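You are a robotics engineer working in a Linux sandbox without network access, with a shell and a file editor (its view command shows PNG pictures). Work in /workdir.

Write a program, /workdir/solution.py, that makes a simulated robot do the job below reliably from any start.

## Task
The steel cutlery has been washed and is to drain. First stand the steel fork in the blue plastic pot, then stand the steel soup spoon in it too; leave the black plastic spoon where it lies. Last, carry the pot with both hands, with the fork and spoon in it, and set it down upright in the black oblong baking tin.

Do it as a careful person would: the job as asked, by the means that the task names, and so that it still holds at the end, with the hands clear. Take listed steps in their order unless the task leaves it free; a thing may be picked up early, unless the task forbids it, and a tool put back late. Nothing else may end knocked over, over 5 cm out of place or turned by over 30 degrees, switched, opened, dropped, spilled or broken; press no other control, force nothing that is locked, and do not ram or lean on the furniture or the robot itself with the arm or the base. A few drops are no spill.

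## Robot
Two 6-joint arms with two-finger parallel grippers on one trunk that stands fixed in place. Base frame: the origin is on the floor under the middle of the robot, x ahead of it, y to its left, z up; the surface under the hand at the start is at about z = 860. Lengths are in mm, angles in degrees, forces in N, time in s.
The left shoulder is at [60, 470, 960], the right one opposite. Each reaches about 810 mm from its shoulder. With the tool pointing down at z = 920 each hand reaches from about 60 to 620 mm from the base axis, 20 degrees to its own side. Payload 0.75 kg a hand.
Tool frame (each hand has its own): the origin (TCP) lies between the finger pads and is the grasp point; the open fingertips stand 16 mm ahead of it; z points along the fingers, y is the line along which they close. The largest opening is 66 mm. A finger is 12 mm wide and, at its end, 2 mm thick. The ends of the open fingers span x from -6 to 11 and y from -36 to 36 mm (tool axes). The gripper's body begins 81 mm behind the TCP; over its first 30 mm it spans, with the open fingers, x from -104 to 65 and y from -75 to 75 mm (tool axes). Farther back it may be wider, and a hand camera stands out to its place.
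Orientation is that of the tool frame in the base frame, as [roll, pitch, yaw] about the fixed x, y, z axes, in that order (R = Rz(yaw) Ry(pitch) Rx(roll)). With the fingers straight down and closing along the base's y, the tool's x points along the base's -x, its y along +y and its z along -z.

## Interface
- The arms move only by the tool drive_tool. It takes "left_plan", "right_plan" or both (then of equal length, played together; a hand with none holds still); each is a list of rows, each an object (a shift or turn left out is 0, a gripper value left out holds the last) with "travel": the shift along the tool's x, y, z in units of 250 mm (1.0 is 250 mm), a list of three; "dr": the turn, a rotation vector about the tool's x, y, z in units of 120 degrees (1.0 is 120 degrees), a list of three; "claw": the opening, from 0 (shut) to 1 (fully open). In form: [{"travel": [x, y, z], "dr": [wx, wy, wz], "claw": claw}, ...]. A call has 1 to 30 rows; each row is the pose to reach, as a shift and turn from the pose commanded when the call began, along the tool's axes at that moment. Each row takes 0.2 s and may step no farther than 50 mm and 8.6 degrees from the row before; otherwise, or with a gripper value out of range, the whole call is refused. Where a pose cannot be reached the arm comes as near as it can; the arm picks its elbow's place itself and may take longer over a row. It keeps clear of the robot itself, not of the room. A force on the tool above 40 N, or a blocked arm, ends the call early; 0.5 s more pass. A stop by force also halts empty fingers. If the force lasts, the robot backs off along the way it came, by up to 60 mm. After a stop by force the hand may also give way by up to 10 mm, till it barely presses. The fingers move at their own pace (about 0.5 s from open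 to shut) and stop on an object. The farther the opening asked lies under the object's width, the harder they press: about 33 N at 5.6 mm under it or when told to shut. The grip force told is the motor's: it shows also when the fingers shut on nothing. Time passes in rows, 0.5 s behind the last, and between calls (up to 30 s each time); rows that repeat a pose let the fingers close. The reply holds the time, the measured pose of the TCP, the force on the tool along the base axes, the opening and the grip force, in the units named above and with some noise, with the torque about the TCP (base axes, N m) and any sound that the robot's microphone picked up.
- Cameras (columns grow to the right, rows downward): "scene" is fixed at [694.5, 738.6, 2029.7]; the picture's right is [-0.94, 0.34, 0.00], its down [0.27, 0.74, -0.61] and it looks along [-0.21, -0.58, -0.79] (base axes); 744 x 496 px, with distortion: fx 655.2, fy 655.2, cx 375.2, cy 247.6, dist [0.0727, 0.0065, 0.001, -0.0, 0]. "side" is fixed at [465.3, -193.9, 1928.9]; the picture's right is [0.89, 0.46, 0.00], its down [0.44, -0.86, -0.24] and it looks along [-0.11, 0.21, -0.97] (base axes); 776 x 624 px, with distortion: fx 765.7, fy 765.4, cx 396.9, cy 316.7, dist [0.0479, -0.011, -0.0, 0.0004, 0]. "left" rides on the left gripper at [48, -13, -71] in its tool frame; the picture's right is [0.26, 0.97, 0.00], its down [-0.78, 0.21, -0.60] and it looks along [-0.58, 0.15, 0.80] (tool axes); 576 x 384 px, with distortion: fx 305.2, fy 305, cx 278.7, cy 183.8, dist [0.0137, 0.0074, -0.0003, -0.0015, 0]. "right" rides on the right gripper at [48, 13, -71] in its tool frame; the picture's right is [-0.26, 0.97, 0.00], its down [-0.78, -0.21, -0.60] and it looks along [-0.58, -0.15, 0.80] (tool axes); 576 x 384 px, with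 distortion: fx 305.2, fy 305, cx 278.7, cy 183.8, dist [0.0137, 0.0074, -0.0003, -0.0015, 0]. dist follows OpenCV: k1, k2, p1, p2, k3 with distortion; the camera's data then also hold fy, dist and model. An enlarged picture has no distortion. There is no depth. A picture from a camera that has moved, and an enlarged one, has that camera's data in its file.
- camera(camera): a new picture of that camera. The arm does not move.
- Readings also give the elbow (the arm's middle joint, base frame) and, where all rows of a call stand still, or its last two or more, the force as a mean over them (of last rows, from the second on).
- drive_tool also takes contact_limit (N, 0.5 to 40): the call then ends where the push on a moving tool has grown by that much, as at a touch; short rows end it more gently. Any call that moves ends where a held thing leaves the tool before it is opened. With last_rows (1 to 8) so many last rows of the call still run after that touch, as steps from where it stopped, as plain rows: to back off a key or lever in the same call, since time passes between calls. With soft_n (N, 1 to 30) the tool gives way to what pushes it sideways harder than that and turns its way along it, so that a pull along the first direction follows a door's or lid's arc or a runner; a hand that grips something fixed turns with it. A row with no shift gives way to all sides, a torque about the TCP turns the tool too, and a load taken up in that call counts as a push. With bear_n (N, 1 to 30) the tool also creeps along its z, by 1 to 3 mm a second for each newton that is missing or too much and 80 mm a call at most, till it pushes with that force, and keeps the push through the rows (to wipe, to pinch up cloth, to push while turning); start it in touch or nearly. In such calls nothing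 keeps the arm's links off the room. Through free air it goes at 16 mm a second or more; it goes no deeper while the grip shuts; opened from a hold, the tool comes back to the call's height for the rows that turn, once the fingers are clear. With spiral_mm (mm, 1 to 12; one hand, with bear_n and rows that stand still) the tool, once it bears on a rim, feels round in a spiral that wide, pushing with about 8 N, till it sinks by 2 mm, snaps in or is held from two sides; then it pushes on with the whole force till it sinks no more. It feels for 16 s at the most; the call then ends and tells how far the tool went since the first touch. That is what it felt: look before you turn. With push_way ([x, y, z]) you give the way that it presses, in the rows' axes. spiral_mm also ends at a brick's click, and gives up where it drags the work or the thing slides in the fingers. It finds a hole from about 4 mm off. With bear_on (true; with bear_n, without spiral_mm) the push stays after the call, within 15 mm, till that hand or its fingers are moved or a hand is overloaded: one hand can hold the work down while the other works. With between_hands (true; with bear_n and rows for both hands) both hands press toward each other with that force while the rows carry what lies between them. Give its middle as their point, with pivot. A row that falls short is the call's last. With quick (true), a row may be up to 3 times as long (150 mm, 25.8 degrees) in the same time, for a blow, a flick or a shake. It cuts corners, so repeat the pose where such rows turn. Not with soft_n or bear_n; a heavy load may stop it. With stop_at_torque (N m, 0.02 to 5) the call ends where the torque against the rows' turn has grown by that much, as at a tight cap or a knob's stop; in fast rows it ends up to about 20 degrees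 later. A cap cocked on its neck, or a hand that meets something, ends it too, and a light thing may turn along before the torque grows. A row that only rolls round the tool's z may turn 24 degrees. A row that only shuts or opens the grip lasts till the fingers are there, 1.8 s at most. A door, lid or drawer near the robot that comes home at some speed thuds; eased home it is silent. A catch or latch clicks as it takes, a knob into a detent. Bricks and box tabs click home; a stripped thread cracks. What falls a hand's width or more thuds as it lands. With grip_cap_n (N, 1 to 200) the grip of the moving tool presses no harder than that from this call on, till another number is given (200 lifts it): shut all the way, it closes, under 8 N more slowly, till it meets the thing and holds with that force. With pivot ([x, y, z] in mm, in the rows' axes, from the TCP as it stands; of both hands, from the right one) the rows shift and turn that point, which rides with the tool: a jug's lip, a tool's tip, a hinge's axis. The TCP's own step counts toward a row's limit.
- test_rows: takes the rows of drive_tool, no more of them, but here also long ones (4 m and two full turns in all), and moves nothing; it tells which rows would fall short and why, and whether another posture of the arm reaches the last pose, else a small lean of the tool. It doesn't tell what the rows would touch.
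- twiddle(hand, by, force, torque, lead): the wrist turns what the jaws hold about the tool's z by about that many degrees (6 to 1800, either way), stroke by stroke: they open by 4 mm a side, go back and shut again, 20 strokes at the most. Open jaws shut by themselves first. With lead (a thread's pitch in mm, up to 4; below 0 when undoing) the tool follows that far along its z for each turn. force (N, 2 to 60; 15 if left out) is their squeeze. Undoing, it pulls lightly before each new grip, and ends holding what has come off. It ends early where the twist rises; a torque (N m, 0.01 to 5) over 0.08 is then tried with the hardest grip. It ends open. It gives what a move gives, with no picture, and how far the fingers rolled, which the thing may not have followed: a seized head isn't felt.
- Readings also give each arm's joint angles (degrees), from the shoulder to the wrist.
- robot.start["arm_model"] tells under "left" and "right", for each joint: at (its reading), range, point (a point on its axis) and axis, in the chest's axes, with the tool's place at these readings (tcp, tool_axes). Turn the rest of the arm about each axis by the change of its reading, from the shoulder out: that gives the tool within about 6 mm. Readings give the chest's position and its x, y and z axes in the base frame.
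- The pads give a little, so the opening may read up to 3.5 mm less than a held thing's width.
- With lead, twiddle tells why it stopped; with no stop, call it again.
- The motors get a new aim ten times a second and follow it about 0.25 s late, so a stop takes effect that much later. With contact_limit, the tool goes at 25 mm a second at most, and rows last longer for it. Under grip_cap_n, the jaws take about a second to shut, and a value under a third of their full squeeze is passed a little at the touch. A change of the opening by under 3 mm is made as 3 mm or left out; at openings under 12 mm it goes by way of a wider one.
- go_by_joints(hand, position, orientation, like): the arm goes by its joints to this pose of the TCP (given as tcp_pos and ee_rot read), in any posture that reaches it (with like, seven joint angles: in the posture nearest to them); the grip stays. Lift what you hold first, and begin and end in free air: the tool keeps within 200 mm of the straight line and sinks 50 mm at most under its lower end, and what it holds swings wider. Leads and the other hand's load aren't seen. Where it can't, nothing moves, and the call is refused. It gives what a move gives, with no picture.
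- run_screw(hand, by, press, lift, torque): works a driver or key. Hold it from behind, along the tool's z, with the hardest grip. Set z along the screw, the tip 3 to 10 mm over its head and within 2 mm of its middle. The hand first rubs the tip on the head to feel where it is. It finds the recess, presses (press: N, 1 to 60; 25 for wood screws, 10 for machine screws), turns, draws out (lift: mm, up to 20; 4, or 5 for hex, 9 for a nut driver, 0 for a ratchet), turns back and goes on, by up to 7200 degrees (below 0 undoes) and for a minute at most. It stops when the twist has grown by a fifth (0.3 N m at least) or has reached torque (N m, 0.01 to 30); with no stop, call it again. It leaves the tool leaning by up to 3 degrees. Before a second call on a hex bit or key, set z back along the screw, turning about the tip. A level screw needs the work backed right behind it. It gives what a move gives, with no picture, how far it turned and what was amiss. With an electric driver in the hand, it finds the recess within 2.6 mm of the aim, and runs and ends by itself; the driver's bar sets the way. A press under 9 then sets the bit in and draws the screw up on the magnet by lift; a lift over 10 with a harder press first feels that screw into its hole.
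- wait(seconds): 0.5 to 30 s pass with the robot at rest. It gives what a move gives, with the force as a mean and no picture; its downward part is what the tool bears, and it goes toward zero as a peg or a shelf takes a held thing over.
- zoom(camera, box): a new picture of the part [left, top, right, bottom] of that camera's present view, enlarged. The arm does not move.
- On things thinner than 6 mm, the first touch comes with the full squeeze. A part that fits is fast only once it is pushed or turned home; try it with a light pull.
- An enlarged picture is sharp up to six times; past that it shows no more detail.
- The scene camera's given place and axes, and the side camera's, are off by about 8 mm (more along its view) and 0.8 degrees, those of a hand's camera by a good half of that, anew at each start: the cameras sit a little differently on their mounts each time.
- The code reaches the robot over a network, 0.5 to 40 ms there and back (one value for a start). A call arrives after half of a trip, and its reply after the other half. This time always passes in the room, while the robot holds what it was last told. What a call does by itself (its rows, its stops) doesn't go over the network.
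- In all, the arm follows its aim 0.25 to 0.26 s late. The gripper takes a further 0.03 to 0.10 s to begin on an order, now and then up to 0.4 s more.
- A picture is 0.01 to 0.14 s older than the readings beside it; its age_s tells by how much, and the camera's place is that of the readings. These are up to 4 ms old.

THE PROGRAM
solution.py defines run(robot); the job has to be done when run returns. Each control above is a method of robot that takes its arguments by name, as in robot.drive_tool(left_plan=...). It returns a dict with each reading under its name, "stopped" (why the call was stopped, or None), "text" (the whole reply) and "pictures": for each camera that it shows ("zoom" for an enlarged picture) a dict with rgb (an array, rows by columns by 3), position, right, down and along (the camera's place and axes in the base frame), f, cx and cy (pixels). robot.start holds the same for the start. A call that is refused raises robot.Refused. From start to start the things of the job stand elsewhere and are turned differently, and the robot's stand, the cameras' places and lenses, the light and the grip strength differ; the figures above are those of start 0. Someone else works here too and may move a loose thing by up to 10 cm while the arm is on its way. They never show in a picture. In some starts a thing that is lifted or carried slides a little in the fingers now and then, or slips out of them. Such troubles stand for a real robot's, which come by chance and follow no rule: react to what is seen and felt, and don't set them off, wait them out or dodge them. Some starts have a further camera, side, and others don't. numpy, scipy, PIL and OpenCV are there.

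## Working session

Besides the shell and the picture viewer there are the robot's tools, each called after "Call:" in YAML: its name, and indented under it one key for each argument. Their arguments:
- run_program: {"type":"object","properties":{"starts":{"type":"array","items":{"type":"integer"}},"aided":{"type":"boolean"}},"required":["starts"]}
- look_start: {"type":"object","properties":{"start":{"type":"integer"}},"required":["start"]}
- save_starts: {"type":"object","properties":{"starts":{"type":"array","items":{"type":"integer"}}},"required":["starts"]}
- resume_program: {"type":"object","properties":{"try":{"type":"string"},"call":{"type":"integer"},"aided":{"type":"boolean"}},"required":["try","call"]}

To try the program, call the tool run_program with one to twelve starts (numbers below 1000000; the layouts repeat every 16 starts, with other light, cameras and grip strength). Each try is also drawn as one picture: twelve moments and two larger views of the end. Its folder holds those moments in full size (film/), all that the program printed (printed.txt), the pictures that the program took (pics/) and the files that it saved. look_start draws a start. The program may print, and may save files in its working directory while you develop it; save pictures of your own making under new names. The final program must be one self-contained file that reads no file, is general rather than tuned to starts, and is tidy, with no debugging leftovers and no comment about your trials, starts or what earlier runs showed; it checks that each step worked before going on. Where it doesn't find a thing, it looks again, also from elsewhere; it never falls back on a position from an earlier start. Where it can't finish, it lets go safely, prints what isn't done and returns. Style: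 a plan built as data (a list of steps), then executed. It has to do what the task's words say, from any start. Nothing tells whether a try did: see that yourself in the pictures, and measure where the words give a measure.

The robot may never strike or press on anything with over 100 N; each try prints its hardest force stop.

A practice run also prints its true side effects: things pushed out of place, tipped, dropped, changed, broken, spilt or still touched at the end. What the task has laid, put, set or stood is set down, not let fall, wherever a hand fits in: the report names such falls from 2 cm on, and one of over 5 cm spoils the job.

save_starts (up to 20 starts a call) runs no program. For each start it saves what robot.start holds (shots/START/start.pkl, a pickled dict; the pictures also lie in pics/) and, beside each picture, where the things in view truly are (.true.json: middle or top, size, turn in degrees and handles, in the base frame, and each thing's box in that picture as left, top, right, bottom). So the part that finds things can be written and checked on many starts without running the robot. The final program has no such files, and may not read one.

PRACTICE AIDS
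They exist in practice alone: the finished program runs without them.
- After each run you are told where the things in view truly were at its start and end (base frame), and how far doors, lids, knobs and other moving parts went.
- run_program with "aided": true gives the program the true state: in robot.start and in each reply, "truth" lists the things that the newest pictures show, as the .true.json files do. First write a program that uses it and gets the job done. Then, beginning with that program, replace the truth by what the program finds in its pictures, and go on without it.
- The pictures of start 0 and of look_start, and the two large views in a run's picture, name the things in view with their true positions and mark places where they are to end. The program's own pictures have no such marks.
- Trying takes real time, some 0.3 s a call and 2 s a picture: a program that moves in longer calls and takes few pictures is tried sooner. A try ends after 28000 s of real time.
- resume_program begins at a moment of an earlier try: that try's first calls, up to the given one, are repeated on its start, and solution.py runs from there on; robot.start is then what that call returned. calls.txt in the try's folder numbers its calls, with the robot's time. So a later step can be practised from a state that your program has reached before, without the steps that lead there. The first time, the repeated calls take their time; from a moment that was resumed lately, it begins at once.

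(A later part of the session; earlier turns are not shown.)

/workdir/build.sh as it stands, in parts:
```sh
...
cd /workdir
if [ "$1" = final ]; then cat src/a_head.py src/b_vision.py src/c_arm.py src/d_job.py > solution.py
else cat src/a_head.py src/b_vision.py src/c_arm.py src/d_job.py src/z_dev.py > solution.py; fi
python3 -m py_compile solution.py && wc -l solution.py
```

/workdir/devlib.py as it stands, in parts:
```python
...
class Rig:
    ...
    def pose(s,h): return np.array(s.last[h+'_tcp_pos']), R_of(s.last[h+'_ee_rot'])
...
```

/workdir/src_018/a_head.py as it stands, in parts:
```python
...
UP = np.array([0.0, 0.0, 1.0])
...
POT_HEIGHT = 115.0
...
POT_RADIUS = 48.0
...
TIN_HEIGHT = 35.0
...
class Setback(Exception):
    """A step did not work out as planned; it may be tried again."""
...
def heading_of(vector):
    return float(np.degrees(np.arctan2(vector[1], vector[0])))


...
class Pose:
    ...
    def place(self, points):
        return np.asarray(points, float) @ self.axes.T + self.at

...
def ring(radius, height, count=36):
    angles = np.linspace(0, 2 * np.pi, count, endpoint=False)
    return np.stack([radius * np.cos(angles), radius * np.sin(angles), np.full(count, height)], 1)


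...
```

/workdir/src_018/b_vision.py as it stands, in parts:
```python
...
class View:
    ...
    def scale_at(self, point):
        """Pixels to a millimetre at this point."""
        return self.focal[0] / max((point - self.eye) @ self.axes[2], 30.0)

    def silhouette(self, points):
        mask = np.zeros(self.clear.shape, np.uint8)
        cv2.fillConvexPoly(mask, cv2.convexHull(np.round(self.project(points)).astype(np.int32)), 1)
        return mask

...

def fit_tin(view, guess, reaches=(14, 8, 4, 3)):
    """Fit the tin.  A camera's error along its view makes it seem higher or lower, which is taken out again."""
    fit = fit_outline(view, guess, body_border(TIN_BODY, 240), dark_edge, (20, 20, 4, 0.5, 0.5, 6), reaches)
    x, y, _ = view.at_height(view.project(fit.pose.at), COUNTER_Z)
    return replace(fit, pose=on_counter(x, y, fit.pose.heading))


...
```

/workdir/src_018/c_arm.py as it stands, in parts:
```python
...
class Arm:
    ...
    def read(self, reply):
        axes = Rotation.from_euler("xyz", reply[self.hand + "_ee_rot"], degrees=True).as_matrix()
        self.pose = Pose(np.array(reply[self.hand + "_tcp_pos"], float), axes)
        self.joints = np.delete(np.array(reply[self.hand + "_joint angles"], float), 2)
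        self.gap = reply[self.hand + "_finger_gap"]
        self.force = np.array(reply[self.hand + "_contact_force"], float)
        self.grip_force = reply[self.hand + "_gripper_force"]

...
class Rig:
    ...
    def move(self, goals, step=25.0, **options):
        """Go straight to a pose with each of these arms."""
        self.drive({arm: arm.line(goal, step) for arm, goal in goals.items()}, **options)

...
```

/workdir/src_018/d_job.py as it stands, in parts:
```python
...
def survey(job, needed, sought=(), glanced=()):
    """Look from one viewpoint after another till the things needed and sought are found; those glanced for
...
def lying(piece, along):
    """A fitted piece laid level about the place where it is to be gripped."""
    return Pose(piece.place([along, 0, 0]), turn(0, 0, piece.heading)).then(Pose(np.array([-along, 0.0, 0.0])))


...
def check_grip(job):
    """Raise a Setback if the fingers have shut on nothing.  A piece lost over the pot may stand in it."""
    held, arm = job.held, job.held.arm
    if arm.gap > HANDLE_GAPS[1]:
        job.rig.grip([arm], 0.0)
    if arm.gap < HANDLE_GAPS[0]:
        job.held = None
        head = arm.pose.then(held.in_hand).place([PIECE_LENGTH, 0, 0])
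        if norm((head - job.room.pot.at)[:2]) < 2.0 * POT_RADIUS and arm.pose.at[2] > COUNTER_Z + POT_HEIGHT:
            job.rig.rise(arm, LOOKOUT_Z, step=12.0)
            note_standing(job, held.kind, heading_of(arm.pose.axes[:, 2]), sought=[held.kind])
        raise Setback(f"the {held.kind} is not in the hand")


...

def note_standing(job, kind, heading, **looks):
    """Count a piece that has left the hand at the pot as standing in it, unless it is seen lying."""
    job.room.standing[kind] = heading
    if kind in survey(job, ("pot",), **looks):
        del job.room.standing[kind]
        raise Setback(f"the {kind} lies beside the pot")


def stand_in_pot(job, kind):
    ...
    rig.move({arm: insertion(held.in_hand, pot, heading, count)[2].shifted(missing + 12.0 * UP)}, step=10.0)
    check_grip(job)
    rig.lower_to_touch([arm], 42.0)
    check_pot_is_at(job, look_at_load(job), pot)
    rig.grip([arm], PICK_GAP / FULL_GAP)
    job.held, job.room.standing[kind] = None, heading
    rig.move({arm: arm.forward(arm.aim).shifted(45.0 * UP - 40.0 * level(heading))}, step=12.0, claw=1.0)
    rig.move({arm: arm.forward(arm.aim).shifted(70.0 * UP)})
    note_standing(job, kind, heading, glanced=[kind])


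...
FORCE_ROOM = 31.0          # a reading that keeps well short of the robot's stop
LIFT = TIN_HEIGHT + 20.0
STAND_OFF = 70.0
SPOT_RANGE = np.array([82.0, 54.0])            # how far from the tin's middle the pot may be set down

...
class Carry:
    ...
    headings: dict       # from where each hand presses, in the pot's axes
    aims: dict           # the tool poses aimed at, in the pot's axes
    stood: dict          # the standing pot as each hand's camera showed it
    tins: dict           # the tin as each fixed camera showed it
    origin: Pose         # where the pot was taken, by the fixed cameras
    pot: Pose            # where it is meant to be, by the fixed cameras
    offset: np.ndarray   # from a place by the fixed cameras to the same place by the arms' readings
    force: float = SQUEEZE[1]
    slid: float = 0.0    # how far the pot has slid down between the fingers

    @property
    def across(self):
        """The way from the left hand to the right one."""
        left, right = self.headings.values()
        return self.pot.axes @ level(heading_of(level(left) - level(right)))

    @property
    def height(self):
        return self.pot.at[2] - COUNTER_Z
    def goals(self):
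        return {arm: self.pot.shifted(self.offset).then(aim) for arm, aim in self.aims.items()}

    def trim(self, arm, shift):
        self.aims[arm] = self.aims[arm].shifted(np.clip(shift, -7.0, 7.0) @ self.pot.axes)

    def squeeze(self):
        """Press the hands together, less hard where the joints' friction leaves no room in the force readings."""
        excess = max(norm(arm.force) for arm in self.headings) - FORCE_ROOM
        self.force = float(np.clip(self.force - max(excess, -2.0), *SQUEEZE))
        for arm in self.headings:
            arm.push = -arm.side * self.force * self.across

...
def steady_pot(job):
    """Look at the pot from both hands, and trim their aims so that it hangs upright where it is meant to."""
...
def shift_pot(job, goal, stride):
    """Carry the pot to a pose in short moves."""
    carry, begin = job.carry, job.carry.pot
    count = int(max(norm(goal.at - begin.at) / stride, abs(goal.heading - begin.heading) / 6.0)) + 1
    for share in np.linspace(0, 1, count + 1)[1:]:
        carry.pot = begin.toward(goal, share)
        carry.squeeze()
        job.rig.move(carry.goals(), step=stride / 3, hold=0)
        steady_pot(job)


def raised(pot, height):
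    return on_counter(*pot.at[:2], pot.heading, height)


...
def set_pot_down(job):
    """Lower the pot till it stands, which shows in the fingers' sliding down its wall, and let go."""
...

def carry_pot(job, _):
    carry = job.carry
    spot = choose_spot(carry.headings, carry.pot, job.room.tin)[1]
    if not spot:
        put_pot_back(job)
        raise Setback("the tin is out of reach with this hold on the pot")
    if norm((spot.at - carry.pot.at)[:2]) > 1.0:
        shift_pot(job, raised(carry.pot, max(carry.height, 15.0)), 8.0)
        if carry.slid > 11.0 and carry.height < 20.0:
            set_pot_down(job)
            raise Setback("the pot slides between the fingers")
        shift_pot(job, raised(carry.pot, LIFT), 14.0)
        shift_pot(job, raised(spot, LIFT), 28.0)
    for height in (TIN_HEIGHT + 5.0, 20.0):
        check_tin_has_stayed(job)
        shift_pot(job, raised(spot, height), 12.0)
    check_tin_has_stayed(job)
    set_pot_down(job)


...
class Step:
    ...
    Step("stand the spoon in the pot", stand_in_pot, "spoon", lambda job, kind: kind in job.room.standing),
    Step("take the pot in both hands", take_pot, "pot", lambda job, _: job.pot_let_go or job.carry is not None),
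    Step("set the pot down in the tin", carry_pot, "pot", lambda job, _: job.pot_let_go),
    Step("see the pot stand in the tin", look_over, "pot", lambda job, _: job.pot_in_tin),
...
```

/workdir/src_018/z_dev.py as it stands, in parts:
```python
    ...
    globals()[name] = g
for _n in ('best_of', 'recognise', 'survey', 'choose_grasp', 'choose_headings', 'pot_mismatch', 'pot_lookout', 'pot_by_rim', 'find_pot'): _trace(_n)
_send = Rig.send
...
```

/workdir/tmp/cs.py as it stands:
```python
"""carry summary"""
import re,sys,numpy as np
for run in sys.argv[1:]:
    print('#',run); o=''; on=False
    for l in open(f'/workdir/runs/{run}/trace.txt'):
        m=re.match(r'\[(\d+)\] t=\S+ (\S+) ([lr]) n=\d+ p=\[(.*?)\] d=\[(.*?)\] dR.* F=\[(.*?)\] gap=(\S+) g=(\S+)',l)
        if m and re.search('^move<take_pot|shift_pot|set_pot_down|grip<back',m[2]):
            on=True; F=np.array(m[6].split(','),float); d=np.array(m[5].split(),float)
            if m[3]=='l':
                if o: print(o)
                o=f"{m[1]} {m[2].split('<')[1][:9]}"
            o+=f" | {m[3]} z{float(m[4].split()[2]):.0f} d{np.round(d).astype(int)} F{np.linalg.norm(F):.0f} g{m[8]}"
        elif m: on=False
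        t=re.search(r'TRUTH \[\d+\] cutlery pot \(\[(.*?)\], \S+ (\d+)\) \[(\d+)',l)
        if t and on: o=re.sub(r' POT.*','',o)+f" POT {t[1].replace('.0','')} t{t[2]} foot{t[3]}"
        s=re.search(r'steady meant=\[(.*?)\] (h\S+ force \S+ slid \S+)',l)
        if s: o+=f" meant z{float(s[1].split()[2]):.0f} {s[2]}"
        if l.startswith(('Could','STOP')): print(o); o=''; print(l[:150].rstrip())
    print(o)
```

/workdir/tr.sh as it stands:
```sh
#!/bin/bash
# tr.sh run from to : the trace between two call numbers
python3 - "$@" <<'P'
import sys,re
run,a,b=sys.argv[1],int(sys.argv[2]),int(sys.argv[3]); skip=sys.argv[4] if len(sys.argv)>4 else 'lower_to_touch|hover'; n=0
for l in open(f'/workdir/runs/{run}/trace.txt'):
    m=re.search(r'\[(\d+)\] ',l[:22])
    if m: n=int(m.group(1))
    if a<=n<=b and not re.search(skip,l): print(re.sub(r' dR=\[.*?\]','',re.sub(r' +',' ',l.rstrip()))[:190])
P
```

```bash
cd /workdir && cat tmp/hd.py; cat tmp/lib.py | head -60; ./tr.sh 018_start15 8 50 | cut -c1-170
```

```text
import sys,re; sys.path.insert(0,'/workdir/tmp')
from lib import *
for d in sorted(glob.glob('runs/01[1256]_*')):
    run=os.path.basename(d); start,log=load(run)
    for cam in ('scene','side'):
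        prev=None;o=''
        for n,x in enumerate(log):
            if x and x[0]=='camera' and x[1]['camera']==cam and any(y[0]=='go_by_joints' for y in log[max(n-2,1):n]):
                v=View(x[2]['pictures'][cam]); t=truth_at(start,log,n); pot=spot_pot(v)
                k=sum(t[a]['centre'][2]>900 and norm(np.subtract(t[a]['centre'],t['cutlery pot']['centre']))<60 for a in('fork','soup spoon'))
                if prev and pot and norm(pot.at-prev[2].at)<20:
                    crown=v.silhouette(pot.place(np.vstack([ring(50,115),ring(85,180)])))>0
                    ch=np.abs(v.logs-prev[0].logs).max(-1)>0.25
                    ch=cv2.morphologyEx(ch.astype(np.uint8),cv2.MORPH_OPEN,np.ones((2,2),np.uint8))>0
                    o+=f' {k-prev[1]}:{(ch&crown).sum()/v.scale_at(pot.at+115*UP)**2:.0f}'
                prev=(v,k,pot) if pot else None
        if o: print(run,cam,o)
import sys,pickle,json,time,glob,os
os.chdir('/workdir')
exec(''.join(open(f'src/{n}.py').read() for n in ('a_head','b_vision','c_arm','d_job')))
np.set_printoptions(precision=1,suppress=True,linewidth=190)
def load(run):
    d=f'runs/{run}'; start,log=pickle.load(open(d+'/log.pkl','rb'))
    files=sorted(glob.glob(d+'/pics/*.png'),key=lambda f:int(os.path.basename(f).split('_')[0]))
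    rd=lambda f: cv2.imread(f)[...,::-1].copy()
    for c,p in start['pictures'].items(): p['rgb']=rd(f'{d}/pics/000_{c}.png')
    files=[f for f in files if not os.path.basename(f).startswith('000_')]
    i=0
    for n,k,r in log:
        if isinstance(r,dict) and r.get('pictures'):
            for c,p in r['pictures'].items():
                assert files[i].endswith(c+'.png'),(files[i],c); p['rgb']=rd(files[i]); p['file']=files[i]; i+=1
    return start,[None]+log
class FR:
    class Refused(Exception): pass
    def __init__(s,start): s.start=start
def view_at(start,log,n,rig=None):
    """the view of call n as the program had it"""
    rig=rig or Rig(FR(start)); v=None
    for name,k,r in log[1:n+1]:
        if not isinstance(r,dict): continue
        if 'left_tcp_pos' in r:
            for a in rig.arms.values(): a.read(r)
        if name=='camera' and k['camera'] in HANDS and (len(rig.mount_errors[k['camera']])<5 or r is log[n][2]): v=rig.hand_view(rig.arms[k['camera']],r['pictures'][k['camera']])
    name,k,r=log[n]
    if not(name=='camera' and k['camera'] in HANDS): v=View(list(r['pictures'].values())[0])
    return v,rig
def truth_at(start,log,n):
    t={}
    for r in [start]+[x[2] for x in log[1:n+1]]:
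        if isinstance(r,dict):
            for th in r.get('truth') or []: t[th['name']]=th
    return t
def draw(v,items=(),mask=True,scale=1):
    im=v.rgb[...,::-1].astype(np.uint8).copy()
    if mask:
        cs,_=cv2.findContours((v.clear<.5).astype(np.uint8),cv2.RETR_LIST,cv2.CHAIN_APPROX_NONE); cv2.drawContours(im,cs,-1,(255,0,255),1)
    im=cv2.resize(im,None,fx=scale,fy=scale)
    for pts,col in items:
        for p in v.project(pts): cv2.circle(im,(int((p[0]+.5)*scale),int((p[1]+.5)*scale)),1,col,-1)
    return im
def sheet(ims,cols,out,w=576):
    ims=[cv2.resize(i,(w,int(i.shape[0]*w/i.shape[1]))) for i in ims]; h=max(i.shape[0] for i in ims)
    ims=[np.pad(i,((0,h-i.shape[0]),(0,0),(0,0))) for i in ims]
    while len(ims)%cols: ims.append(np.zeros_like(ims[0]))
    cv2.imwrite(out,np.vstack([np.hstack(ims[i:i+cols]) for i in range(0,len(ims),cols)]))
 [8] best_of find_pot 1.00/1.00 [] -> <[395.4 -60.3 859.8] h-0 t0.0>
 [8] find_pot [] -> <[395.4 -60.3 859.8] h-0 t0.0>
 [9] recognise ['fork'] -> <[390.6 196.6 861.4] h-169 t0.5>
 [9] survey [] -> {pot: <[395.4 -60.3 859.8] h-0 t0.0>, tin: <[619.3 -91.1 860. ] h86 t0.0>, fork: <[390.6 196.6 861.4] h-169 t0.5>}
 [9] choose_grasp [] -> Grasp(left s42 a0)
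[10] t=26.9 travel<home_in<pick_up l n=28 p=[ 421.2 201.4 1022.1] d=[ 1.2 -0.9 -0.7] F=[-16.2, 10.9, -6.8] gap=65.9 g=0.1
 [11] recognise ['fork'] -> <[385.2 212. 867.6] h-174 t0.9>
 [11] choose_grasp [] -> Grasp(left s42 a0)
[14] t=30.2 move<settle<home_in l n=10 p=[385.3 212.8 922.2] d=[ 1.7 1. -0.7] F=[9.4, -6.7, 2.3] gap=36.0 g=0.1
[15] t=31.4 move<settle<home_in l n=3 p=[383.6 211.8 923.5] d=[ 1.7 0.9 -0.2] F=[12.5, -7.9, -2.3] gap=36.0 g=0.1
 TRUTH [16] fork ([355.0, 198.0, 863.0], -169.0, 1) [857.0, 868.0]
 [16] best_of home_in 1.00/0.42 1.00/0.24 1.00/0.63 1.00/0.61 1.00/0.26 1.00/0.67 1.00/0.30 1.00/0.15 1.00/0.30 [] -> None
Could not pick up the fork: the fork is no longer under the hand.
== pick up the fork
[17] t=34.2 move<rise<park l n=8 p=[ 381. 210.2 1056.8] d=[-0.9 -0.7 -3.2] F=[-5.0, 4.6, -9.0] gap=36.0 g=0.1
[18] t=40.3 travel<park<survey l n=28 p=[ 119.8 328.8 1075.4] d=[-0.2 -1.2 0.4] F=[5.9, -8.5, 7.0] gap=36.0 g=0.0
 [21] best_of find_pot 1.00/1.00 [] -> <[380.8 -37.4 859.9] h-0 t0.1>
 [21] find_pot [] -> <[380.8 -37.4 859.9] h-0 t0.1>
 [22] recognise ['fork'] -> None
 [23] recognise ['fork'] -> <[441.2 227.9 861. ] h-169 t1.2>
 [23] survey [] -> {pot: <[380.8 -37.4 859.9] h-0 t0.1>, tin: <[602.2 -68.4 860. ] h85 t0.0>, fork: <[441.2 227.9 861. ] h-169 t1.2>}
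 [23] choose_grasp [] -> Grasp(left s42 a10)
[24] t=49.0 travel<home_in<pick_up l n=30 p=[ 460.4 243.2 1026. ] d=[1.3 1.1 0.2] F=[-15.9, 7.3, -5.5] gap=65.9 g=0.0
 [25] recognise ['fork'] -> <[448.3 222.9 865.9] h-173 t1.1>
 [25] choose_grasp [] -> Grasp(left s42 a0)
[28] t=52.3 move<settle<home_in l n=10 p=[446.5 222.9 922.6] d=[-0.2 0.1 1.2] F=[4.7, -1.3, 6.2] gap=36.0 g=0.0
 [29] best_of home_in 1.00/0.96 0.93/0.36 1.00/0.95 1.00/0.95 1.00/0.27 1.00/0.95 1.00/0.91 0.94/0.32 1.00/0.90 [] -> <[448.6 217. 865.4] h-174 t0.3>
[32] t=54.8 move<settle<home_in l n=6 p=[405.3 211.6 897.6] d=[ 1.5 -0.6 3.3] F=[15.1, -11.3, -1.2] gap=36.0 g=0.1
[33] t=55.9 move<settle<home_in l n=3 p=[404. 212.5 894.4] d=[ 1.7 -0.3 3.4] F=[14.0, -9.3, -1.4] gap=36.0 g=0.0
 [34] best_of home_in 0.99/0.97 0.93/0.27 0.99/0.97 0.99/0.97 0.92/0.27 0.99/0.97 0.99/0.97 0.99/0.16 0.99/0.97 [] -> <[449.4 211.5 863.9] h-174 t1.0>
[35] t=58.1 move<pick_up l n=5 p=[404. 206.9 882. ] d=[ 1.2 -0.3 1.7] F=[-11.2, 10.1, 1.0] gap=27.0 g=0.1
[45] t=68.9 grip<pick_up l n=7 p=[403.3 207.1 876.4] d=[ 0.5 -0.1 -0.1] F=[2.4, -1.3, 8.0] gap=11.5 g=32.4
STOP time: 71.5 | left_tcp_pos: [401.8, 206.7, 946.6] | left_ee_rot: [-179.7, -0.2, 6.1] | left_contact_force: [-4.5, 3.2, -3.1] | left_wrist_torque: [-0.15, -0.28, 0.0] 
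[46] t=71.5 move<pick_up l n=8 p=[401.8 206.7 946.6] d=[ 0.2 0.2 -0. ] F=[-4.5, 3.2, -3.1] gap=0.0 g=24.8
Could not pick up the fork: stopped in row 8 (left hand): the held thing left the tool; the commanded pose is now the measured one.
== stand the fork in the pot
[47] t=73.4 grip<stand_in_pot l n=7 p=[402.5 206.6 947.8] d=[0.9 0.1 1.2] F=[6.7, -4.9, -3.3] gap=0.0 g=24.6
Could not stand the fork in the pot: the fork is not in the hand.
== pick up the fork
[48] t=75.3 move<rise<park l n=7 p=[ 400.6 207.6 1066. ] d=[-1. 1.1 6. ] F=[-13.6, 10.7, -10.6] gap=0.0 g=24.7
[49] t=81.5 travel<park<survey l n=28 p=[ 118.2 330.8 1078.2] d=[-1.8 0.8 3.2] F=[5.0, -7.6, 5.6] gap=0.0 g=25.3
```

```bash
cd /workdir && python3 - <<'P'
import re
p='src/d_job.py'; s=open(p).read()
def rep(a,b):
    global s
    assert s.count(a)==1,(s.count(a),a)
    s=s.replace(a,b)
rep('''    slid: float = 0.0    # how far the pot has slid down between the fingers
''','''    slid: float = 0.0    # how far the pot has slid down between the fingers
    lifted: bool = False
''')
rep('''LIFT = TIN_HEIGHT + 20.0
''','''LIFT = TIN_HEIGHT + 20.0
SLIDE_LIMIT = 9.0
''')
rep('''    """Carry the pot to a pose in short moves."""
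''','''    """Carry the pot to a pose in short moves, with a look after each, even one that was stopped."""
''')
rep('''        job.rig.move(carry.goals(), step=stride / 3, hold=0)
        steady_pot(job)
''','''        try:
            job.rig.move(carry.goals(), step=stride / 3, hold=0)
        finally:
            steady_pot(job)
''')
rep('''def carry_pot(job, _):
''','''def take_up_friction(job):
    """Raise each hand's aim till the hand begins to follow, so that neither runs ahead and tips the pot."""
    carry = job.carry
    late = {arm: arm.pose.at[2] + 1.5 for arm in carry.headings}
    for _ in range(8):
        late = {arm: height for arm, height in late.items() if arm.pose.at[2] < height}
        if not late:
            break
        for arm in late:
            carry.trim(arm, 2.5 * UP)
        carry.squeeze()
        job.rig.move(carry.goals(), hold=0)


def lift_pot(job, _):
    carry = job.carry
    if carry.height < 1.0:
        take_up_friction(job)
    while carry.height < LIFT - 1.0 and carry.slid < SLIDE_LIMIT:
        shift_pot(job, raised(carry.pot, min(1.3 * carry.height + 7.0, LIFT)), 18.0)
    if carry.slid >= SLIDE_LIMIT:
        set_pot_down(job)
        raise Setback("it slides between the fingers")
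    carry.lifted = True


def carry_pot(job, _):
''')
rep('''        shift_pot(job, raised(carry.pot, max(carry.height, 15.0)), 8.0)
        if carry.slid > 11.0 and carry.height < 20.0:
            set_pot_down(job)
            raise Setback("the pot slides between the fingers")
        shift_pot(job, raised(carry.pot, LIFT), 14.0)
''','''        shift_pot(job, raised(carry.pot, LIFT), 14.0)
''')
rep('''    Step("take the pot in both hands", take_pot, "pot", lambda job, _: job.pot_let_go or job.carry is not None),
''','''    Step("take the pot in both hands", take_pot, "pot", lambda job, _: job.pot_let_go or job.carry),
    Step("lift the pot", lift_pot, "pot", lambda job, _: job.pot_let_go or (job.carry and job.carry.lifted)),
''')
# handle check
rep('''def note_standing(job, kind, heading, **looks):
    """Count a piece that has left the hand at the pot as standing in it, unless it is seen lying."""
    job.room.standing[kind] = heading
    if kind in survey(job, ("pot",), **looks):
        del job.room.standing[kind]
        raise Setback(f"the {kind} lies beside the pot")
''','''def note_standing(job, kind, heading, doubtful=False):
    """Count a piece that has left the hand at the pot as standing in it, unless it is seen lying.
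    Where there is doubt, or no new handle shows over the rim, it is sought from every viewpoint."""
    job.room.standing[kind], before = heading, job.rig.wide
    found = survey(job, ("pot",), glanced=[kind])
    shows = any(new_over_rim(before[camera], view, job.room.pot) > 220.0 for camera, view in job.rig.wide.items())
    if kind in found or ((doubtful or not shows) and kind in survey(job, ("pot",), sought=[kind])):
        del job.room.standing[kind]
        raise Setback(f"the {kind} lies beside the pot")
''')
rep("note_standing(job, held.kind, heading_of(arm.pose.axes[:, 2]), sought=[held.kind])","note_standing(job, held.kind, heading_of(arm.pose.axes[:, 2]), doubtful=True)")
rep("note_standing(job, kind, heading, glanced=[kind])","note_standing(job, kind, heading)")
open(p,'w').write(s)
p='src/b_vision.py'; s=open(p).read()
rep('''def fit_tin(view''','''def new_over_rim(before, after, pot):
    """The area that has changed between two views of a fixed camera, where handles stand out of the pot."""
    crown = after.silhouette(pot.place(np.vstack([ring(POT_RADIUS, POT_HEIGHT), ring(85.0, 180.0)])))
    changed = (np.abs(after.logs - before.logs).max(-1) > 0.25).astype(np.uint8)
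    changed = cv2.morphologyEx(changed, cv2.MORPH_OPEN, np.ones((2, 2), np.uint8))
    return (changed * crown * before.clear * after.clear).sum() / after.scale_at(pot.place(UP * POT_HEIGHT)) ** 2


def fit_tin(view''')
open(p,'w').write(s)
p='src/z_dev.py'; s=open(p).read()
rep("'find_pot'): _trace","'find_pot', 'new_over_rim'): _trace")
open(p,'w').write(s)
P
sed -i "s/'^move<take_pot|shift_pot/'^move<take_pot|take_up_fr|shift_pot/" tmp/cs.py
./build.sh
```

```text
1799 solution.py
```

Call:
run_program:
  starts: [7,19,21,24]
  aided: true

```text
start 7: the program ran to its end; ended at 284 s after 231 calls; force stops 0; side effects: none; picture: runs/019_start7/film.png
truly, at the start (base frame, mm): fork middle [281.0, 168.0, 863.0], turned -171.0 degrees; cutlery pot middle [353.0, 50.0, 918.0], turned -90.0 degrees; soup spoon middle [319.0, -172.0, 863.0], turned -15.0 degrees; pie tin middle [596.0, 170.0, 877.0], turned -67.0 degrees; salad spoon middle [323.0, 350.0, 863.0], turned -90.0 degrees
truly, at the end (base frame, mm): fork middle [600.0, 97.0, 945.0], turned 135.0 degrees; cutlery pot middle [580.0, 104.0, 922.0], turned -95.0 degrees; soup spoon middle [593.0, 90.0, 948.0], turned 159.0 degrees; pie tin middle [596.0, 170.0, 877.0], turned -67.0 degrees; salad spoon middle [323.0, 350.0, 863.0], turned -90.0 degrees
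truly, parts that move: utensil drawer slides from 0 (shut) to 351 (open) mm: 0 at the start, 0 to 0 on the way, 0 at the end; cutlery drawer slides from 0 (shut) to 351 (open) mm: 0 at the start, 0 to 0 on the way, 0 at the end; towel drawer slides from 0 (shut) to 351 (open) mm: 0 at the start, 0 to 0 on the way, 0 at the end
[221] Could not set the pot down in the tin: the pot is no longer between the hands.
[231] The pot stands in the tin with the fork and the spoon in it.

start 19: the program ran to its end; ended at 544 s after 450 calls; force stops 0; side effects: none; picture: runs/019_start19/film.png
truly, at the start (base frame, mm): fork middle [309.0, 127.0, 863.0], turned 104.0 degrees; cutlery pot middle [302.0, -37.0, 918.0], turned -100.0 degrees; soup spoon middle [366.0, -187.0, 863.0], turned -35.0 degrees; pie tin middle [646.0, -33.0, 877.0], turned 78.0 degrees; salad spoon middle [380.0, 300.0, 863.0], turned -90.0 degrees
truly, at the end (base frame, mm): fork middle [594.0, -51.0, 946.0], turned -173.0 degrees; cutlery pot middle [577.0, -60.0, 922.0], turned -77.0 degrees; soup spoon middle [597.0, -65.0, 946.0], turned -168.0 degrees; pie tin middle [646.0, -33.0, 877.0], turned 78.0 degrees; salad spoon middle [380.0, 300.0, 863.0], turned -90.0 degrees
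truly, parts that move: utensil drawer slides from 0 (shut) to 351 (open) mm: 0 at the start, 0 to 0 on the way, 0 at the end; cutlery drawer slides from 0 (shut) to 351 (open) mm: 0 at the start, 0 to 0 on the way, 0 at the end
[73] Could not stand the fork in the pot: this grip on the fork will not do.
[81] Could not pick up the fork: the fork is not where it was seen.
[89] Could not pick up the fork: the fork is not where it was seen.
[97] Could not pick up the fork: the fork is not where it was seen.
[105] Could not pick up the fork: the fork is not where it was seen.
[218] Could not stand the spoon in the pot: the spoon has swung in the fingers.
[247] Could not stand the spoon in the pot: this grip on the spoon will not do.
[450] The pot stands in the tin with the fork and the spoon in it.

start 21: the program ran to its end; ended at 332 s after 297 calls; force stops 0; side effects: none; picture: runs/019_start21/film.png
truly, at the start (base frame, mm): fork middle [364.0, 225.0, 863.0], turned -12.0 degrees; cutlery pot middle [265.0, 132.0, 918.0], turned -4.0 degrees; soup spoon middle [309.0, -162.0, 863.0], turned 174.0 degrees; pie tin middle [571.0, 24.0, 877.0], turned -86.0 degrees; salad spoon middle [324.0, 400.0, 863.0], turned -90.0 degrees
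truly, at the end (base frame, mm): fork middle [553.0, 21.0, 945.0], turned 155.0 degrees; cutlery pot middle [532.0, 22.0, 922.0], turned -22.0 degrees; soup spoon middle [548.0, 29.0, 947.0], turned -158.0 degrees; pie tin middle [571.0, 24.0, 877.0], turned -86.0 degrees; salad spoon middle [324.0, 400.0, 863.0], turned -90.0 degrees
truly, parts that move: utensil drawer slides from 0 (shut) to 351 (open) mm: 0 at the start, 0 to 0 on the way, 0 at the end
[94] STOP time: 123.3 | left_tcp_pos: [119.2, 332.0, 1075.1] | left_ee_rot: [179.9, 0.0, 113.3] | left_contact_force: [-1.5, -2.3, 2.0] | left_wrist_torque: [0.25, 0.07, 0.04] | left_finger_gap: 65.7 | left_gripper_force: 0.1 | left_jo
[94] Could not pick up the spoon: stopped in row 6 (right hand): the held thing left the tool; the commanded pose is now the measured one.
[95] Could not stand the spoon in the pot: the spoon is not in the hand.
[297] The pot stands in the tin with the fork and the spoon in it.

start 24: the program ran to its end; ended at 285 s after 260 calls; force stops 0; side effects: none; picture: runs/019_start24/film.png
truly, at the start (base frame, mm): fork middle [279.0, 193.0, 863.0], turned 173.0 degrees; cutlery pot middle [388.0, 50.0, 918.0], turned -90.0 degrees; soup spoon middle [350.0, -149.0, 863.0], turned 88.0 degrees; pie tin middle [597.0, 175.0, 877.0], turned -88.0 degrees; salad spoon middle [358.0, 350.0, 863.0], turned -90.0 degrees
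truly, at the end (base frame, mm): fork middle [565.0, 105.0, 945.0], turned 179.0 degrees; cutlery pot middle [546.0, 95.0, 922.0], turned -89.0 degrees; soup spoon middle [565.0, 87.0, 946.0], turned -177.0 degrees; pie tin middle [597.0, 175.0, 877.0], turned -88.0 degrees; salad spoon middle [358.0, 350.0, 863.0], turned -90.0 degrees
truly, parts that move: cutlery drawer slides from 0 (shut) to 351 (open) mm: 0 at the start, 0 to 0 on the way, 0 at the end
[195] STOP time: 229.9 | left_tcp_pos: [406.1, 103.9, 1003.1] | left_ee_rot: [179.6, 64.1, 90.0] | left_contact_force: [-1.4, 3.1, -0.4] | left_wrist_torque: [-0.08, 0.05, 0.04] | left_finger_gap: 62.0 | left_gripper_force: 5.9 | left_j
[197] Could not set the pot down in the tin: stopped in row 4 (left hand): the held thing left the tool; the commanded pose is now the measured one.
[260] The pot stands in the tin with the fork and the spoon in it.
```

```bash
cd /workdir && python3 tmp/cs.py 019_start7 019_start24 | cut -c1-150 | sed 's/shift_pot/sp/; s/force 12.0 //'; grep new_over runs/019_*/trace.txt
```

```text
# 019_start7
162 take_pot | l z954 d[ 1  2 -3] F17 g1.9 | r z937 d[ 2 -3 -3] F18 g1.2
163 take_pot | l z954 d[ 1  0 -3] F20 g3.6 | r z937 d[ 2  0 -3] F19 g3.9
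164 take_pot | l z954 d[ 1  0 -3] F19 g3.9 | r z937 d[ 1  0 -3] F19 g3.9
165 take_pot | l z954 d[ 2  0 -3] F18 g4.1 | r z937 d[ 2  0 -3] F18 g4.4
166 take_up_f | l z963 d[ 0 -2  4] F11 g3.6 | r z937 d[ 0  0 -6] F15 g3.6
167 take_up_f | l z965 d[-1 -2  6] F11 g3.0 | r z936 d[-1  0 -8] F17 g3.5
168 take_up_f | l z965 d[-1 -3  6] F11 g3.4 | r z936 d[ -1   0 -11] F18 g3.6
169 take_up_f | l z966 d[-1 -3  6] F10 g3.9 | r z938 d[ -1   0 -12] F17 g3.5
170 take_up_f | l z966 d[-1 -3  7] F10 g4.1 | r z941 d[ -1  -1 -12] F16 g3.6
171 sp | l z968 d[-1 -1  1] F16 g3.2 | r z949 d[  0  -1 -10] F18 g3.5 POT 351, 50, 935 t7 foot871 meant z867 h0 slid -8.0
174 sp | l z969 d[ 0 -2  0] F8 g3.9 | r z956 d[  1  -2 -10] F18 g3.8 POT 353, 49, 938 t3 foot878 meant z876 h0 slid -7.6
177 sp | l z978 d[ 0 -1  1] F11 g3.2 | r z971 d[ 2 -1 -5] F16 g2.7 POT 353, 50, 949 t1 foot890 meant z888 h0 slid -6.8
180 sp | l z982 d[-1  0 -8] F18 g2.6 | r z989 d[1 1 0] F15 g2.7 POT 353, 47, 958 t9 foot891 meant z903 h0 slid -3.2
183 sp | l z1005 d[-1  1  0] F15 g4.5 | r z994 d[ 0  0 -6] F14 g4.2 POT 350, 53, 973 t7 foot909 meant z915 h0 slid -5.0
186 sp | l z1004 d[-1  1  2] F11 g3.5 | r z997 d[ 0  0 -5] F14 g4.0 POT 350, 51, 973 t3 foot913 meant z915 h0 slid -5.3
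189 sp | l z996 d[-2  0 -4] F22 g3.0 | r z1004 d[-1  1  2] F23 g3.7 POT 376, 51, 972 t8 foot907 meant z915 h-2 slid -3.2
192 sp | l z998 d[-1  0 -5] F24 g3.9 | r z1000 d[0 0 0] F24 g3.3 POT 402, 57, 972 t2 foot912 meant z915 h-3 slid -4.6
195 sp | l z1000 d[ 0  1 -2] F23 g4.5 | r z998 d[ 1  0 -2] F27 g4.8 POT 425, 66, 972 t4 foot911 meant z915 h-5 slid -4.8
198 sp | l z998 d[-2 -1 -2] F22 g3.0 | r z999 d[-1 -1 -2] F26 g3.6 POT 447, 68, 972 t2 foot912 meant z915 h-7 slid -5.3
201 sp | l z997 d[-2  0 -2] F22 g3.5 | r z999 d[-2  0 -3] F27 g3.7 POT 473, 75, 971 t2 foot911 meant z915 h-8 slid -5.2
204 sp | l z996 d[-2 -1 -2] F23 g3.1 | r z1001 d[-2  0 -3] F28 g3.5 POT 497, 77, 971 t2 foot912 meant z915 h-10 slid -5.4
207 sp | l z994 d[-2 -1 -3] F24 g2.7 | r z1004 d[-2 -1  0] F28 g3.3 POT 522, 81, 971 t1 foot913 meant z915 h-12 slid -5.1
210 sp | l z994 d[-2  0 -3] F22 g2.7 | r z1000 d[-3  0 -4] F22 g3.6 POT 546, 88, 969 t3 foot909 meant z915 h-13 slid -4.8
213 sp | l z995 d[-1 -1 -1] F25 g4.2 | r z1002 d[-2  0 -3] F35 g4.2 POT 573, 92, 970 t4 foot908
217 sp | l z987 d[-5 -9  0] F5 g0.2 | r z996 d[-3  3 -4] F10 g0.2 POT 577, 100, 922 t0 foot864
220 back_away | l z986 d[-1 -1 -2] F6 g0.0 | r z994 d[-1  0 -6] F21 g0.1
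Could not set the pot down in the tin: the pot is no longer between the hands.

# 019_start24
170 take_pot | l z950 d[ 1  2 -1] F15 g0.3 | r z957 d[ 0 -1 -1] F17 g1.1
171 take_pot | l z950 d[1 0 0] F20 g3.2 | r z957 d[ 1  1 -1] F18 g4.2
172 take_pot | l z950 d[ 2  0 -1] F19 g3.5 | r z958 d[ 1  0 -1] F21 g4.1
173 take_pot | l z950 d[ 2  0 -1] F18 g3.3 | r z958 d[ 2  0 -1] F20 g4.3
174 take_up_f | l z951 d[ 1  0 -2] F15 g2.8 | r z958 d[ 1  0 -3] F15 g3.9
175 take_up_f | l z951 d[ 0  0 -5] F15 g3.6 | r z960 d[ 0  1 -4] F16 g3.6
176 take_up_f | l z952 d[ 1  0 -6] F16 g3.9 | r z961 d[ 1  1 -3] F15 g3.4
177 sp | l z960 d[ 0  0 -5] F15 g3.4 | r z967 d[ 0  1 -3] F15 g3.1 POT 389, 50, 927 t1 foot869 meant z867 h0 slid -0.4
180 sp | l z969 d[ 0  0 -4] F15 g3.6 | r z975 d[ 0  1 -3] F15 g3.0 POT 388, 51, 935 t1 foot876 meant z876 h0 slid -0.5
183 sp | l z981 d[-2 -1 -1] F12 g18.4 | r z986 d[-2  1 -3] F13 g3.2 POT 386, 52, 946 t2 foot887 meant z888 h0 slid -0.0
186 sp | l z992 d[-2 -1 -3] F16 g18.1 | r z997 d[-2  1 -7] F16 g4.0 POT 387, 52, 957 t1 foot898 meant z903 h0 slid -0.2
189 sp | l z1003 d[ 0 -1 -4] F14 g18.0 | r z1015 d[-1  0 -3] F12 g3.7 POT 388, 48, 970 t4 foot909 meant z915 h0 slid -0.2
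192 sp | l z1003 d[ 0 -1 -5] F16 g17.9 | r z1015 d[-1  0 -1] F20 g3.9 POT 388, 48, 971 t5 foot909 meant z915 h0 slid -0.0
STOP time: 229.9 | left_tcp_pos: [406.1, 103.9, 1003.1] | left_ee_rot: [179.6, 64.1, 90.0] | left_contact_force: [-1.4, 3.1, -0.4] | left_wrist_torque
195 sp | l z1003 d[0 0 1] F3 g5.9 | r z1016 d[0 0 0] F4 g1.4 POT 408, 60, 967 t6 foot904 meant z915 h0 slid 4.3
Could not set the pot down in the tin: stopped in row 4 (left hand): the held thing left the tool; the commanded pose is now the measured one.
198 sp | l z1013 d[-3 -1  5] F21 g4.8 | r z1033 d[-4  2 15] F26 g4.0 POT 416, 50, 989 t14 foot921 meant z915 h0 slid -3.0
201 sp | l z1005 d[-2 -1  3] F24 g5.1 | r z1028 d[-3  0 18] F26 g4.6 POT 443, 56, 983 t17 foot913 meant z915 h0 slid -2.9
204 sp | l z1003 d[-1  0  3] F23 g5.4 | r z1021 d[-2  0 18] F28 g5.2 POT 471, 68, 977 t11 foot910 meant z915 h0 slid -2.5
207 sp | l z1011 d[-2 -2 12] F21 g25.8 | r z1005 d[-2 -1  8] F26 g2.8 POT 497, 84, 973 t11 foot905 meant z915 h0 slid -3.4
210 sp | l z1010 d[-1 -3 17] F21 g24.4 | r z1000 d[-1 -2  1] F34 g3.8 POT 524, 93, 970 t15 foot900 meant z915 h0 slid -3.8
213 sp | l z993 d[0 0 6] F23 g12.4 | r z1021 d[-3  2 18] F29 g3.7 POT 549, 89, 967 t15 foot899 meant z915 h0 force 9.4 slid 1.2
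217 sp | l z987 d[0 0 2] F23 g12.0 | r z1014 d[-1  2 21] F11 g4.9 POT 551, 88, 960 t15 foot892 meant z908 h0 force 11.4 slid 1.4
220 sp | l z982 d[1 1 2] F15 g12.8 | r z1008 d[ 1  1 25] F14 g4.8 POT 551, 89, 954 t13 foot887
224 sp | l z975 d[1 2 2] F17 g12.9 | r z990 d[ 2  0 20] F15 g4.6 POT 551, 95, 941 t2 foot881 meant z890 h0 slid 0.7
227 sp | l z976 d[ 0 -2 12] F16 g11.7 | r z969 d[ 2 -2 10] F10 g3.0 POT 550, 102, 934 t16 foot864 meant z880 h0 slid 0.2
231 sp | l z971 d[ 1 -2 16] F17 g10.9 | r z966 d[ 2 -2  6] F15 g3.6 POT 550, 100, 930 t14 foot861 meant z876 h0 slid -0.3
234 sp | l z960 d[ 2 -1 13] F16 g10.8 | r z967 d[ 2 -2  6] F13 g6.2 POT 550, 94, 924 t2 foot864 meant z872 h0 slid -0.5
237 sp | l z956 d[ 2 -1 15] F16 g10.6 | r z967 d[ 2 -2  9] F25 g4.8 POT 549, 93, 923 t2 foot863 meant z868 h0 slid -0.8
240 sp | l z955 d[ 3 -1 19] F16 g11.0 | r z968 d[ 3 -2 14] F14 g5.3 POT 550, 93, 923 t2 foot863 meant z864 h0 slid -0.8
243 sp | l z954 d[ 4 -2 25] F19 g11.7 | r z967 d[ 4 -2 20] F16 g6.0 meant z860 h0 slid -1.2
246 sp | l z944 d[ 5 -2 23] F17 g4.1 | r z962 d[ 5 -2 24] F13 g4.3 POT 549, 94, 922 t1 foot863 meant z856 h0 slid -6.2
249 back_away | l z934 d[ 1 -3 13] F5 g0.1 | r z954 d[ 2  0 15] F5 g0.0
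runs/019_start19/trace.txt:   [182] new_over_rim  [] -> 3613.30
runs/019_start19/trace.txt:   [324] new_over_rim  [] -> 3645.71
runs/019_start21/trace.txt:   [63] new_over_rim  [] -> 619.10
runs/019_start21/trace.txt:   [168] new_over_rim  [] -> 1240.82
runs/019_start24/trace.txt:   [74] new_over_rim  [] -> 927.73
runs/019_start24/trace.txt:   [150] new_over_rim  [] -> 1258.59
runs/019_start7/trace.txt:   [68] new_over_rim  [] -> 2756.21
runs/019_start7/trace.txt:   [141] new_over_rim  [] -> 1037.92
```

```bash
cd /workdir && ./tr.sh 019_start19 30 125 'lower_to_touch|hover|park|find_pot' | cut -c1-170
```

```text
[36] t=52.8 grip<pick_up l n=7 p=[320. 80.1 873.2] d=[-0.3 -0.8 -0.5] F=[1.5, -0.1, 7.2] gap=11.2 g=30.3
[37] t=54.9 move<pick_up l n=8 p=[319.6 80.2 941.9] d=[-0.7 -0.7 -1.8] F=[0.4, 0.0, -9.4] gap=11.2 g=30.4
== stand the fork in the pot
[38] t=56.9 grip<stand_in_pot l n=7 p=[319.9 80.2 943. ] d=[-0.4 -0.7 -0.7] F=[0.9, -1.8, -8.0] gap=11.2 g=30.5
[39] t=58.8 move<rise<stand_in_pot l n=7 p=[ 320.2 79.8 1056. ] d=[-0.1 -1.1 -4. ] F=[-8.8, 12.2, -8.4] gap=11.2 g=30.5
 TRUTH [40] fork ([307.0, 125.0, 1046.0], 102.0, 3) [1040.0, 1052.0]
 TRUTH [45] fork ([327.0, 294.0, 1128.0], -63.0, 18) [1096.0, 1159.0]
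 TRUTH [46] fork ([327.0, 295.0, 1128.0], -63.0, 18) [1096.0, 1159.0]
 [46] survey [] -> {pot: <[301.3 -34.1 860. ] h-0 t0.0>, tin: <[646.2 -24.8 860. ] h79 t0.0>}
[47] t=75.0 travel<lay_down<stand_in_pot l n=17 p=[ 472.3 200.1 1105. ] d=[-0.1 0.3 -0.7] F=[-16.1, 5.5, -6.5] gap=11.2 g=30.4
[48] t=77.0 move<lay_down<stand_in_pot l n=7 p=[ 472.6 200.8 1036.4] d=[0.2 1. 0.7] F=[1.2, -0.6, 6.2] gap=11.2 g=29.8
[49] t=78.5 move<lay_down<stand_in_pot l n=5 p=[ 465.1 240. 1021.6] d=[-0.1 -0.5 0.2] F=[15.8, -6.2, 0.4] gap=11.2 g=30.3
[50] t=80.0 move<lay_down<stand_in_pot l n=5 p=[461.1 275.2 998.8] d=[ 2.1 -0.3 0.1] F=[16.6, -2.9, -0.1] gap=11.2 g=29.1
[51] t=81.5 move<lay_down<stand_in_pot l n=5 p=[455.5 302.2 969.3] d=[ 1.2 -0.2 0.2] F=[1.0, -1.2, 5.5] gap=11.2 g=30.1
[52] t=83.1 move<lay_down<stand_in_pot l n=5 p=[451.3 321.3 936. ] d=[-0. 2.1 1.3] F=[2.0, 0.2, 5.5] gap=11.2 g=29.9
[53] t=84.6 move<lay_down<stand_in_pot l n=5 p=[450.1 324.9 901.8] d=[-0.2 -0.1 4.1] F=[1.4, -0.4, 8.1] gap=11.2 g=30.4
[73] t=104.3 grip<lay_down<stand_in_pot l n=7 p=[451.2 325.4 869.7] d=[0.9 0.4 2.4] F=[1.9, 1.4, 8.5] gap=35.3 g=0.1
Could not stand the fork in the pot: this grip on the fork will not do.
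== pick up the fork
 TRUTH [77] fork ([480.0, 275.0, 863.0], -73.0, 1) [857.0, 868.0]
 [79] recognise ['fork'] -> <[449.3 367.1 861.4] h-73 t1.1>
 [79] survey [] -> {pot: <[298.4 -35.4 860. ] h0 t0.0>, tin: <[643.6 -32.8 860. ] h78 t0.0>, fork: <[449.3 367.1 861.4] h-73 t1.1>}
 [79] choose_grasp [] -> Grasp(left s42 a10)
[80] t=120.5 travel<home_in<pick_up l n=25 p=[ 441.6 397. 1022.7] d=[ 1.1 1.3 -0.4] F=[-14.7, 0.7, -3.8] gap=65.9 g=0.0
 [81] recognise ['fork'] -> None
 [81] recognise ['fork'] -> None
 [81] recognise ['fork'] -> None
 [81] recognise ['fork'] -> None
 [81] recognise ['fork'] -> None
Could not pick up the fork: the fork is not where it was seen.
== pick up the fork
 [87] recognise ['fork'] -> <[444.7 370.7 864.3] h-72 t2.0>
 [87] survey [] -> {pot: <[301.4 -34.1 860. ] h-0 t0.0>, tin: <[646.2 -24.9 860. ] h79 t0.0>, fork: <[444.7 370.7 864.3] h-72 t2.0>}
 [87] choose_grasp [] -> Grasp(left s42 a0)
[88] t=135.5 travel<home_in<pick_up l n=25 p=[ 435.4 400.2 1025.8] d=[0.2 1.1 0. ] F=[-14.0, 1.3, -3.5] gap=65.9 g=0.1
 [89] recognise ['fork'] -> None
 [89] recognise ['fork'] -> None
 [89] recognise ['fork'] -> None
 [89] recognise ['fork'] -> None
 [89] recognise ['fork'] -> None
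Could not pick up the fork: the fork is not where it was seen.
== pick up the fork
 [95] recognise ['fork'] -> <[449.3 367.1 861.4] h-73 t1.0>
 [95] survey [] -> {pot: <[298.4 -35.4 860. ] h0 t0.0>, tin: <[643.7 -32.9 860. ] h78 t0.0>, fork: <[449.3 367.1 861.4] h-73 t1.0>}
 [95] choose_grasp [] -> Grasp(left s42 a10)
[96] t=150.5 travel<home_in<pick_up l n=25 p=[ 439.1 396. 1023.6] d=[-1.4 0.3 0.4] F=[-12.9, 0.9, -3.7] gap=65.9 g=0.1
 [97] recognise ['fork'] -> None
 [97] recognise ['fork'] -> None
 [97] recognise ['fork'] -> None
 [97] recognise ['fork'] -> None
 [97] recognise ['fork'] -> None
Could not pick up the fork: the fork is not where it was seen.
== pick up the fork
 [103] recognise ['fork'] -> <[444.5 370.9 864.1] h-72 t2.1>
 [103] survey [] -> {pot: <[301.3 -34.1 860. ] h-0 t0.0>, tin: <[646.3 -24.9 860. ] h79 t0.0>, fork: <[444.5 370.9 864.1] h-72 t2.1>}
 [103] choose_grasp [] -> Grasp(left s42 a0)
[104] t=165.5 travel<home_in<pick_up l n=25 p=[ 434.8 399.3 1027.2] d=[-0.2 0.1 1.7] F=[-13.9, 1.9, -3.5] gap=65.9 g=0.1
 [105] recognise ['fork'] -> None
 [105] recognise ['fork'] -> None
 [105] recognise ['fork'] -> None
 [105] recognise ['fork'] -> None
 [105] recognise ['fork'] -> None
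Could not pick up the fork: the fork is not where it was seen.
== pick up the fork
 [111] recognise ['fork'] -> <[449.3 367.1 861.4] h-73 t1.1>
 [111] survey [] -> {pot: <[298.4 -35.4 860. ] h0 t0.0>, tin: <[643.4 -33.3 860. ] h78 t0.0>, fork: <[449.3 367.1 861.4] h-73 t1.1>}
 [111] choose_grasp [] -> Grasp(left s42 a10)
[112] t=180.5 travel<home_in<pick_up l n=25 p=[ 438.8 396.4 1024.2] d=[-1.7 0.7 1. ] F=[-13.6, 1.2, -3.9] gap=65.9 g=0.0
 [113] recognise ['fork'] -> <[449.6 385.3 873. ] h-77 t6.5>
 [113] choose_grasp [] -> Grasp(left s42 a10)
[116] t=183.5 move<settle<home_in l n=9 p=[449. 394.7 925.5] d=[ 1.6 0.2 -0.1] F=[-3.1, -0.7, 3.2] gap=36.0 g=0.1
 [117] best_of home_in 1.00/0.75 1.00/0.91 1.00/0.27 1.00/0.85 1.00/0.85 1.00/0.22 1.00/0.66 1.00/0.67 1.00/0.28 [] -> <[445.1 377.4 867.2] h-79 t5.7>
[120] t=185.9 move<settle<home_in l n=7 p=[455.4 336.5 894. ] d=[2.1 0.4 0.7] F=[-12.1, 5.3, 1.0] gap=36.0 g=0.1
[121] t=187.0 move<settle<home_in l n=3 p=[452.4 335.5 892.1] d=[ 1.2 -0.3 -0.5] F=[17.6, -2.9, -2.5] gap=36.0 g=0.1
 [122] best_of home_in 0.95/0.91 0.88/0.34 0.95/0.91 0.94/0.91 0.86/0.34 0.94/0.91 0.96/0.89 0.89/0.34 0.96/0.90 [] -> <[450.9 376.4 869.4] h-79 t4.4>
[123] t=188.7 move<pick_up l n=4 p=[457.6 335.5 887.6] d=[0. 0.3 0.3] F=[-13.1, 2.6, 1.5] gap=27.0 g=0.1
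```

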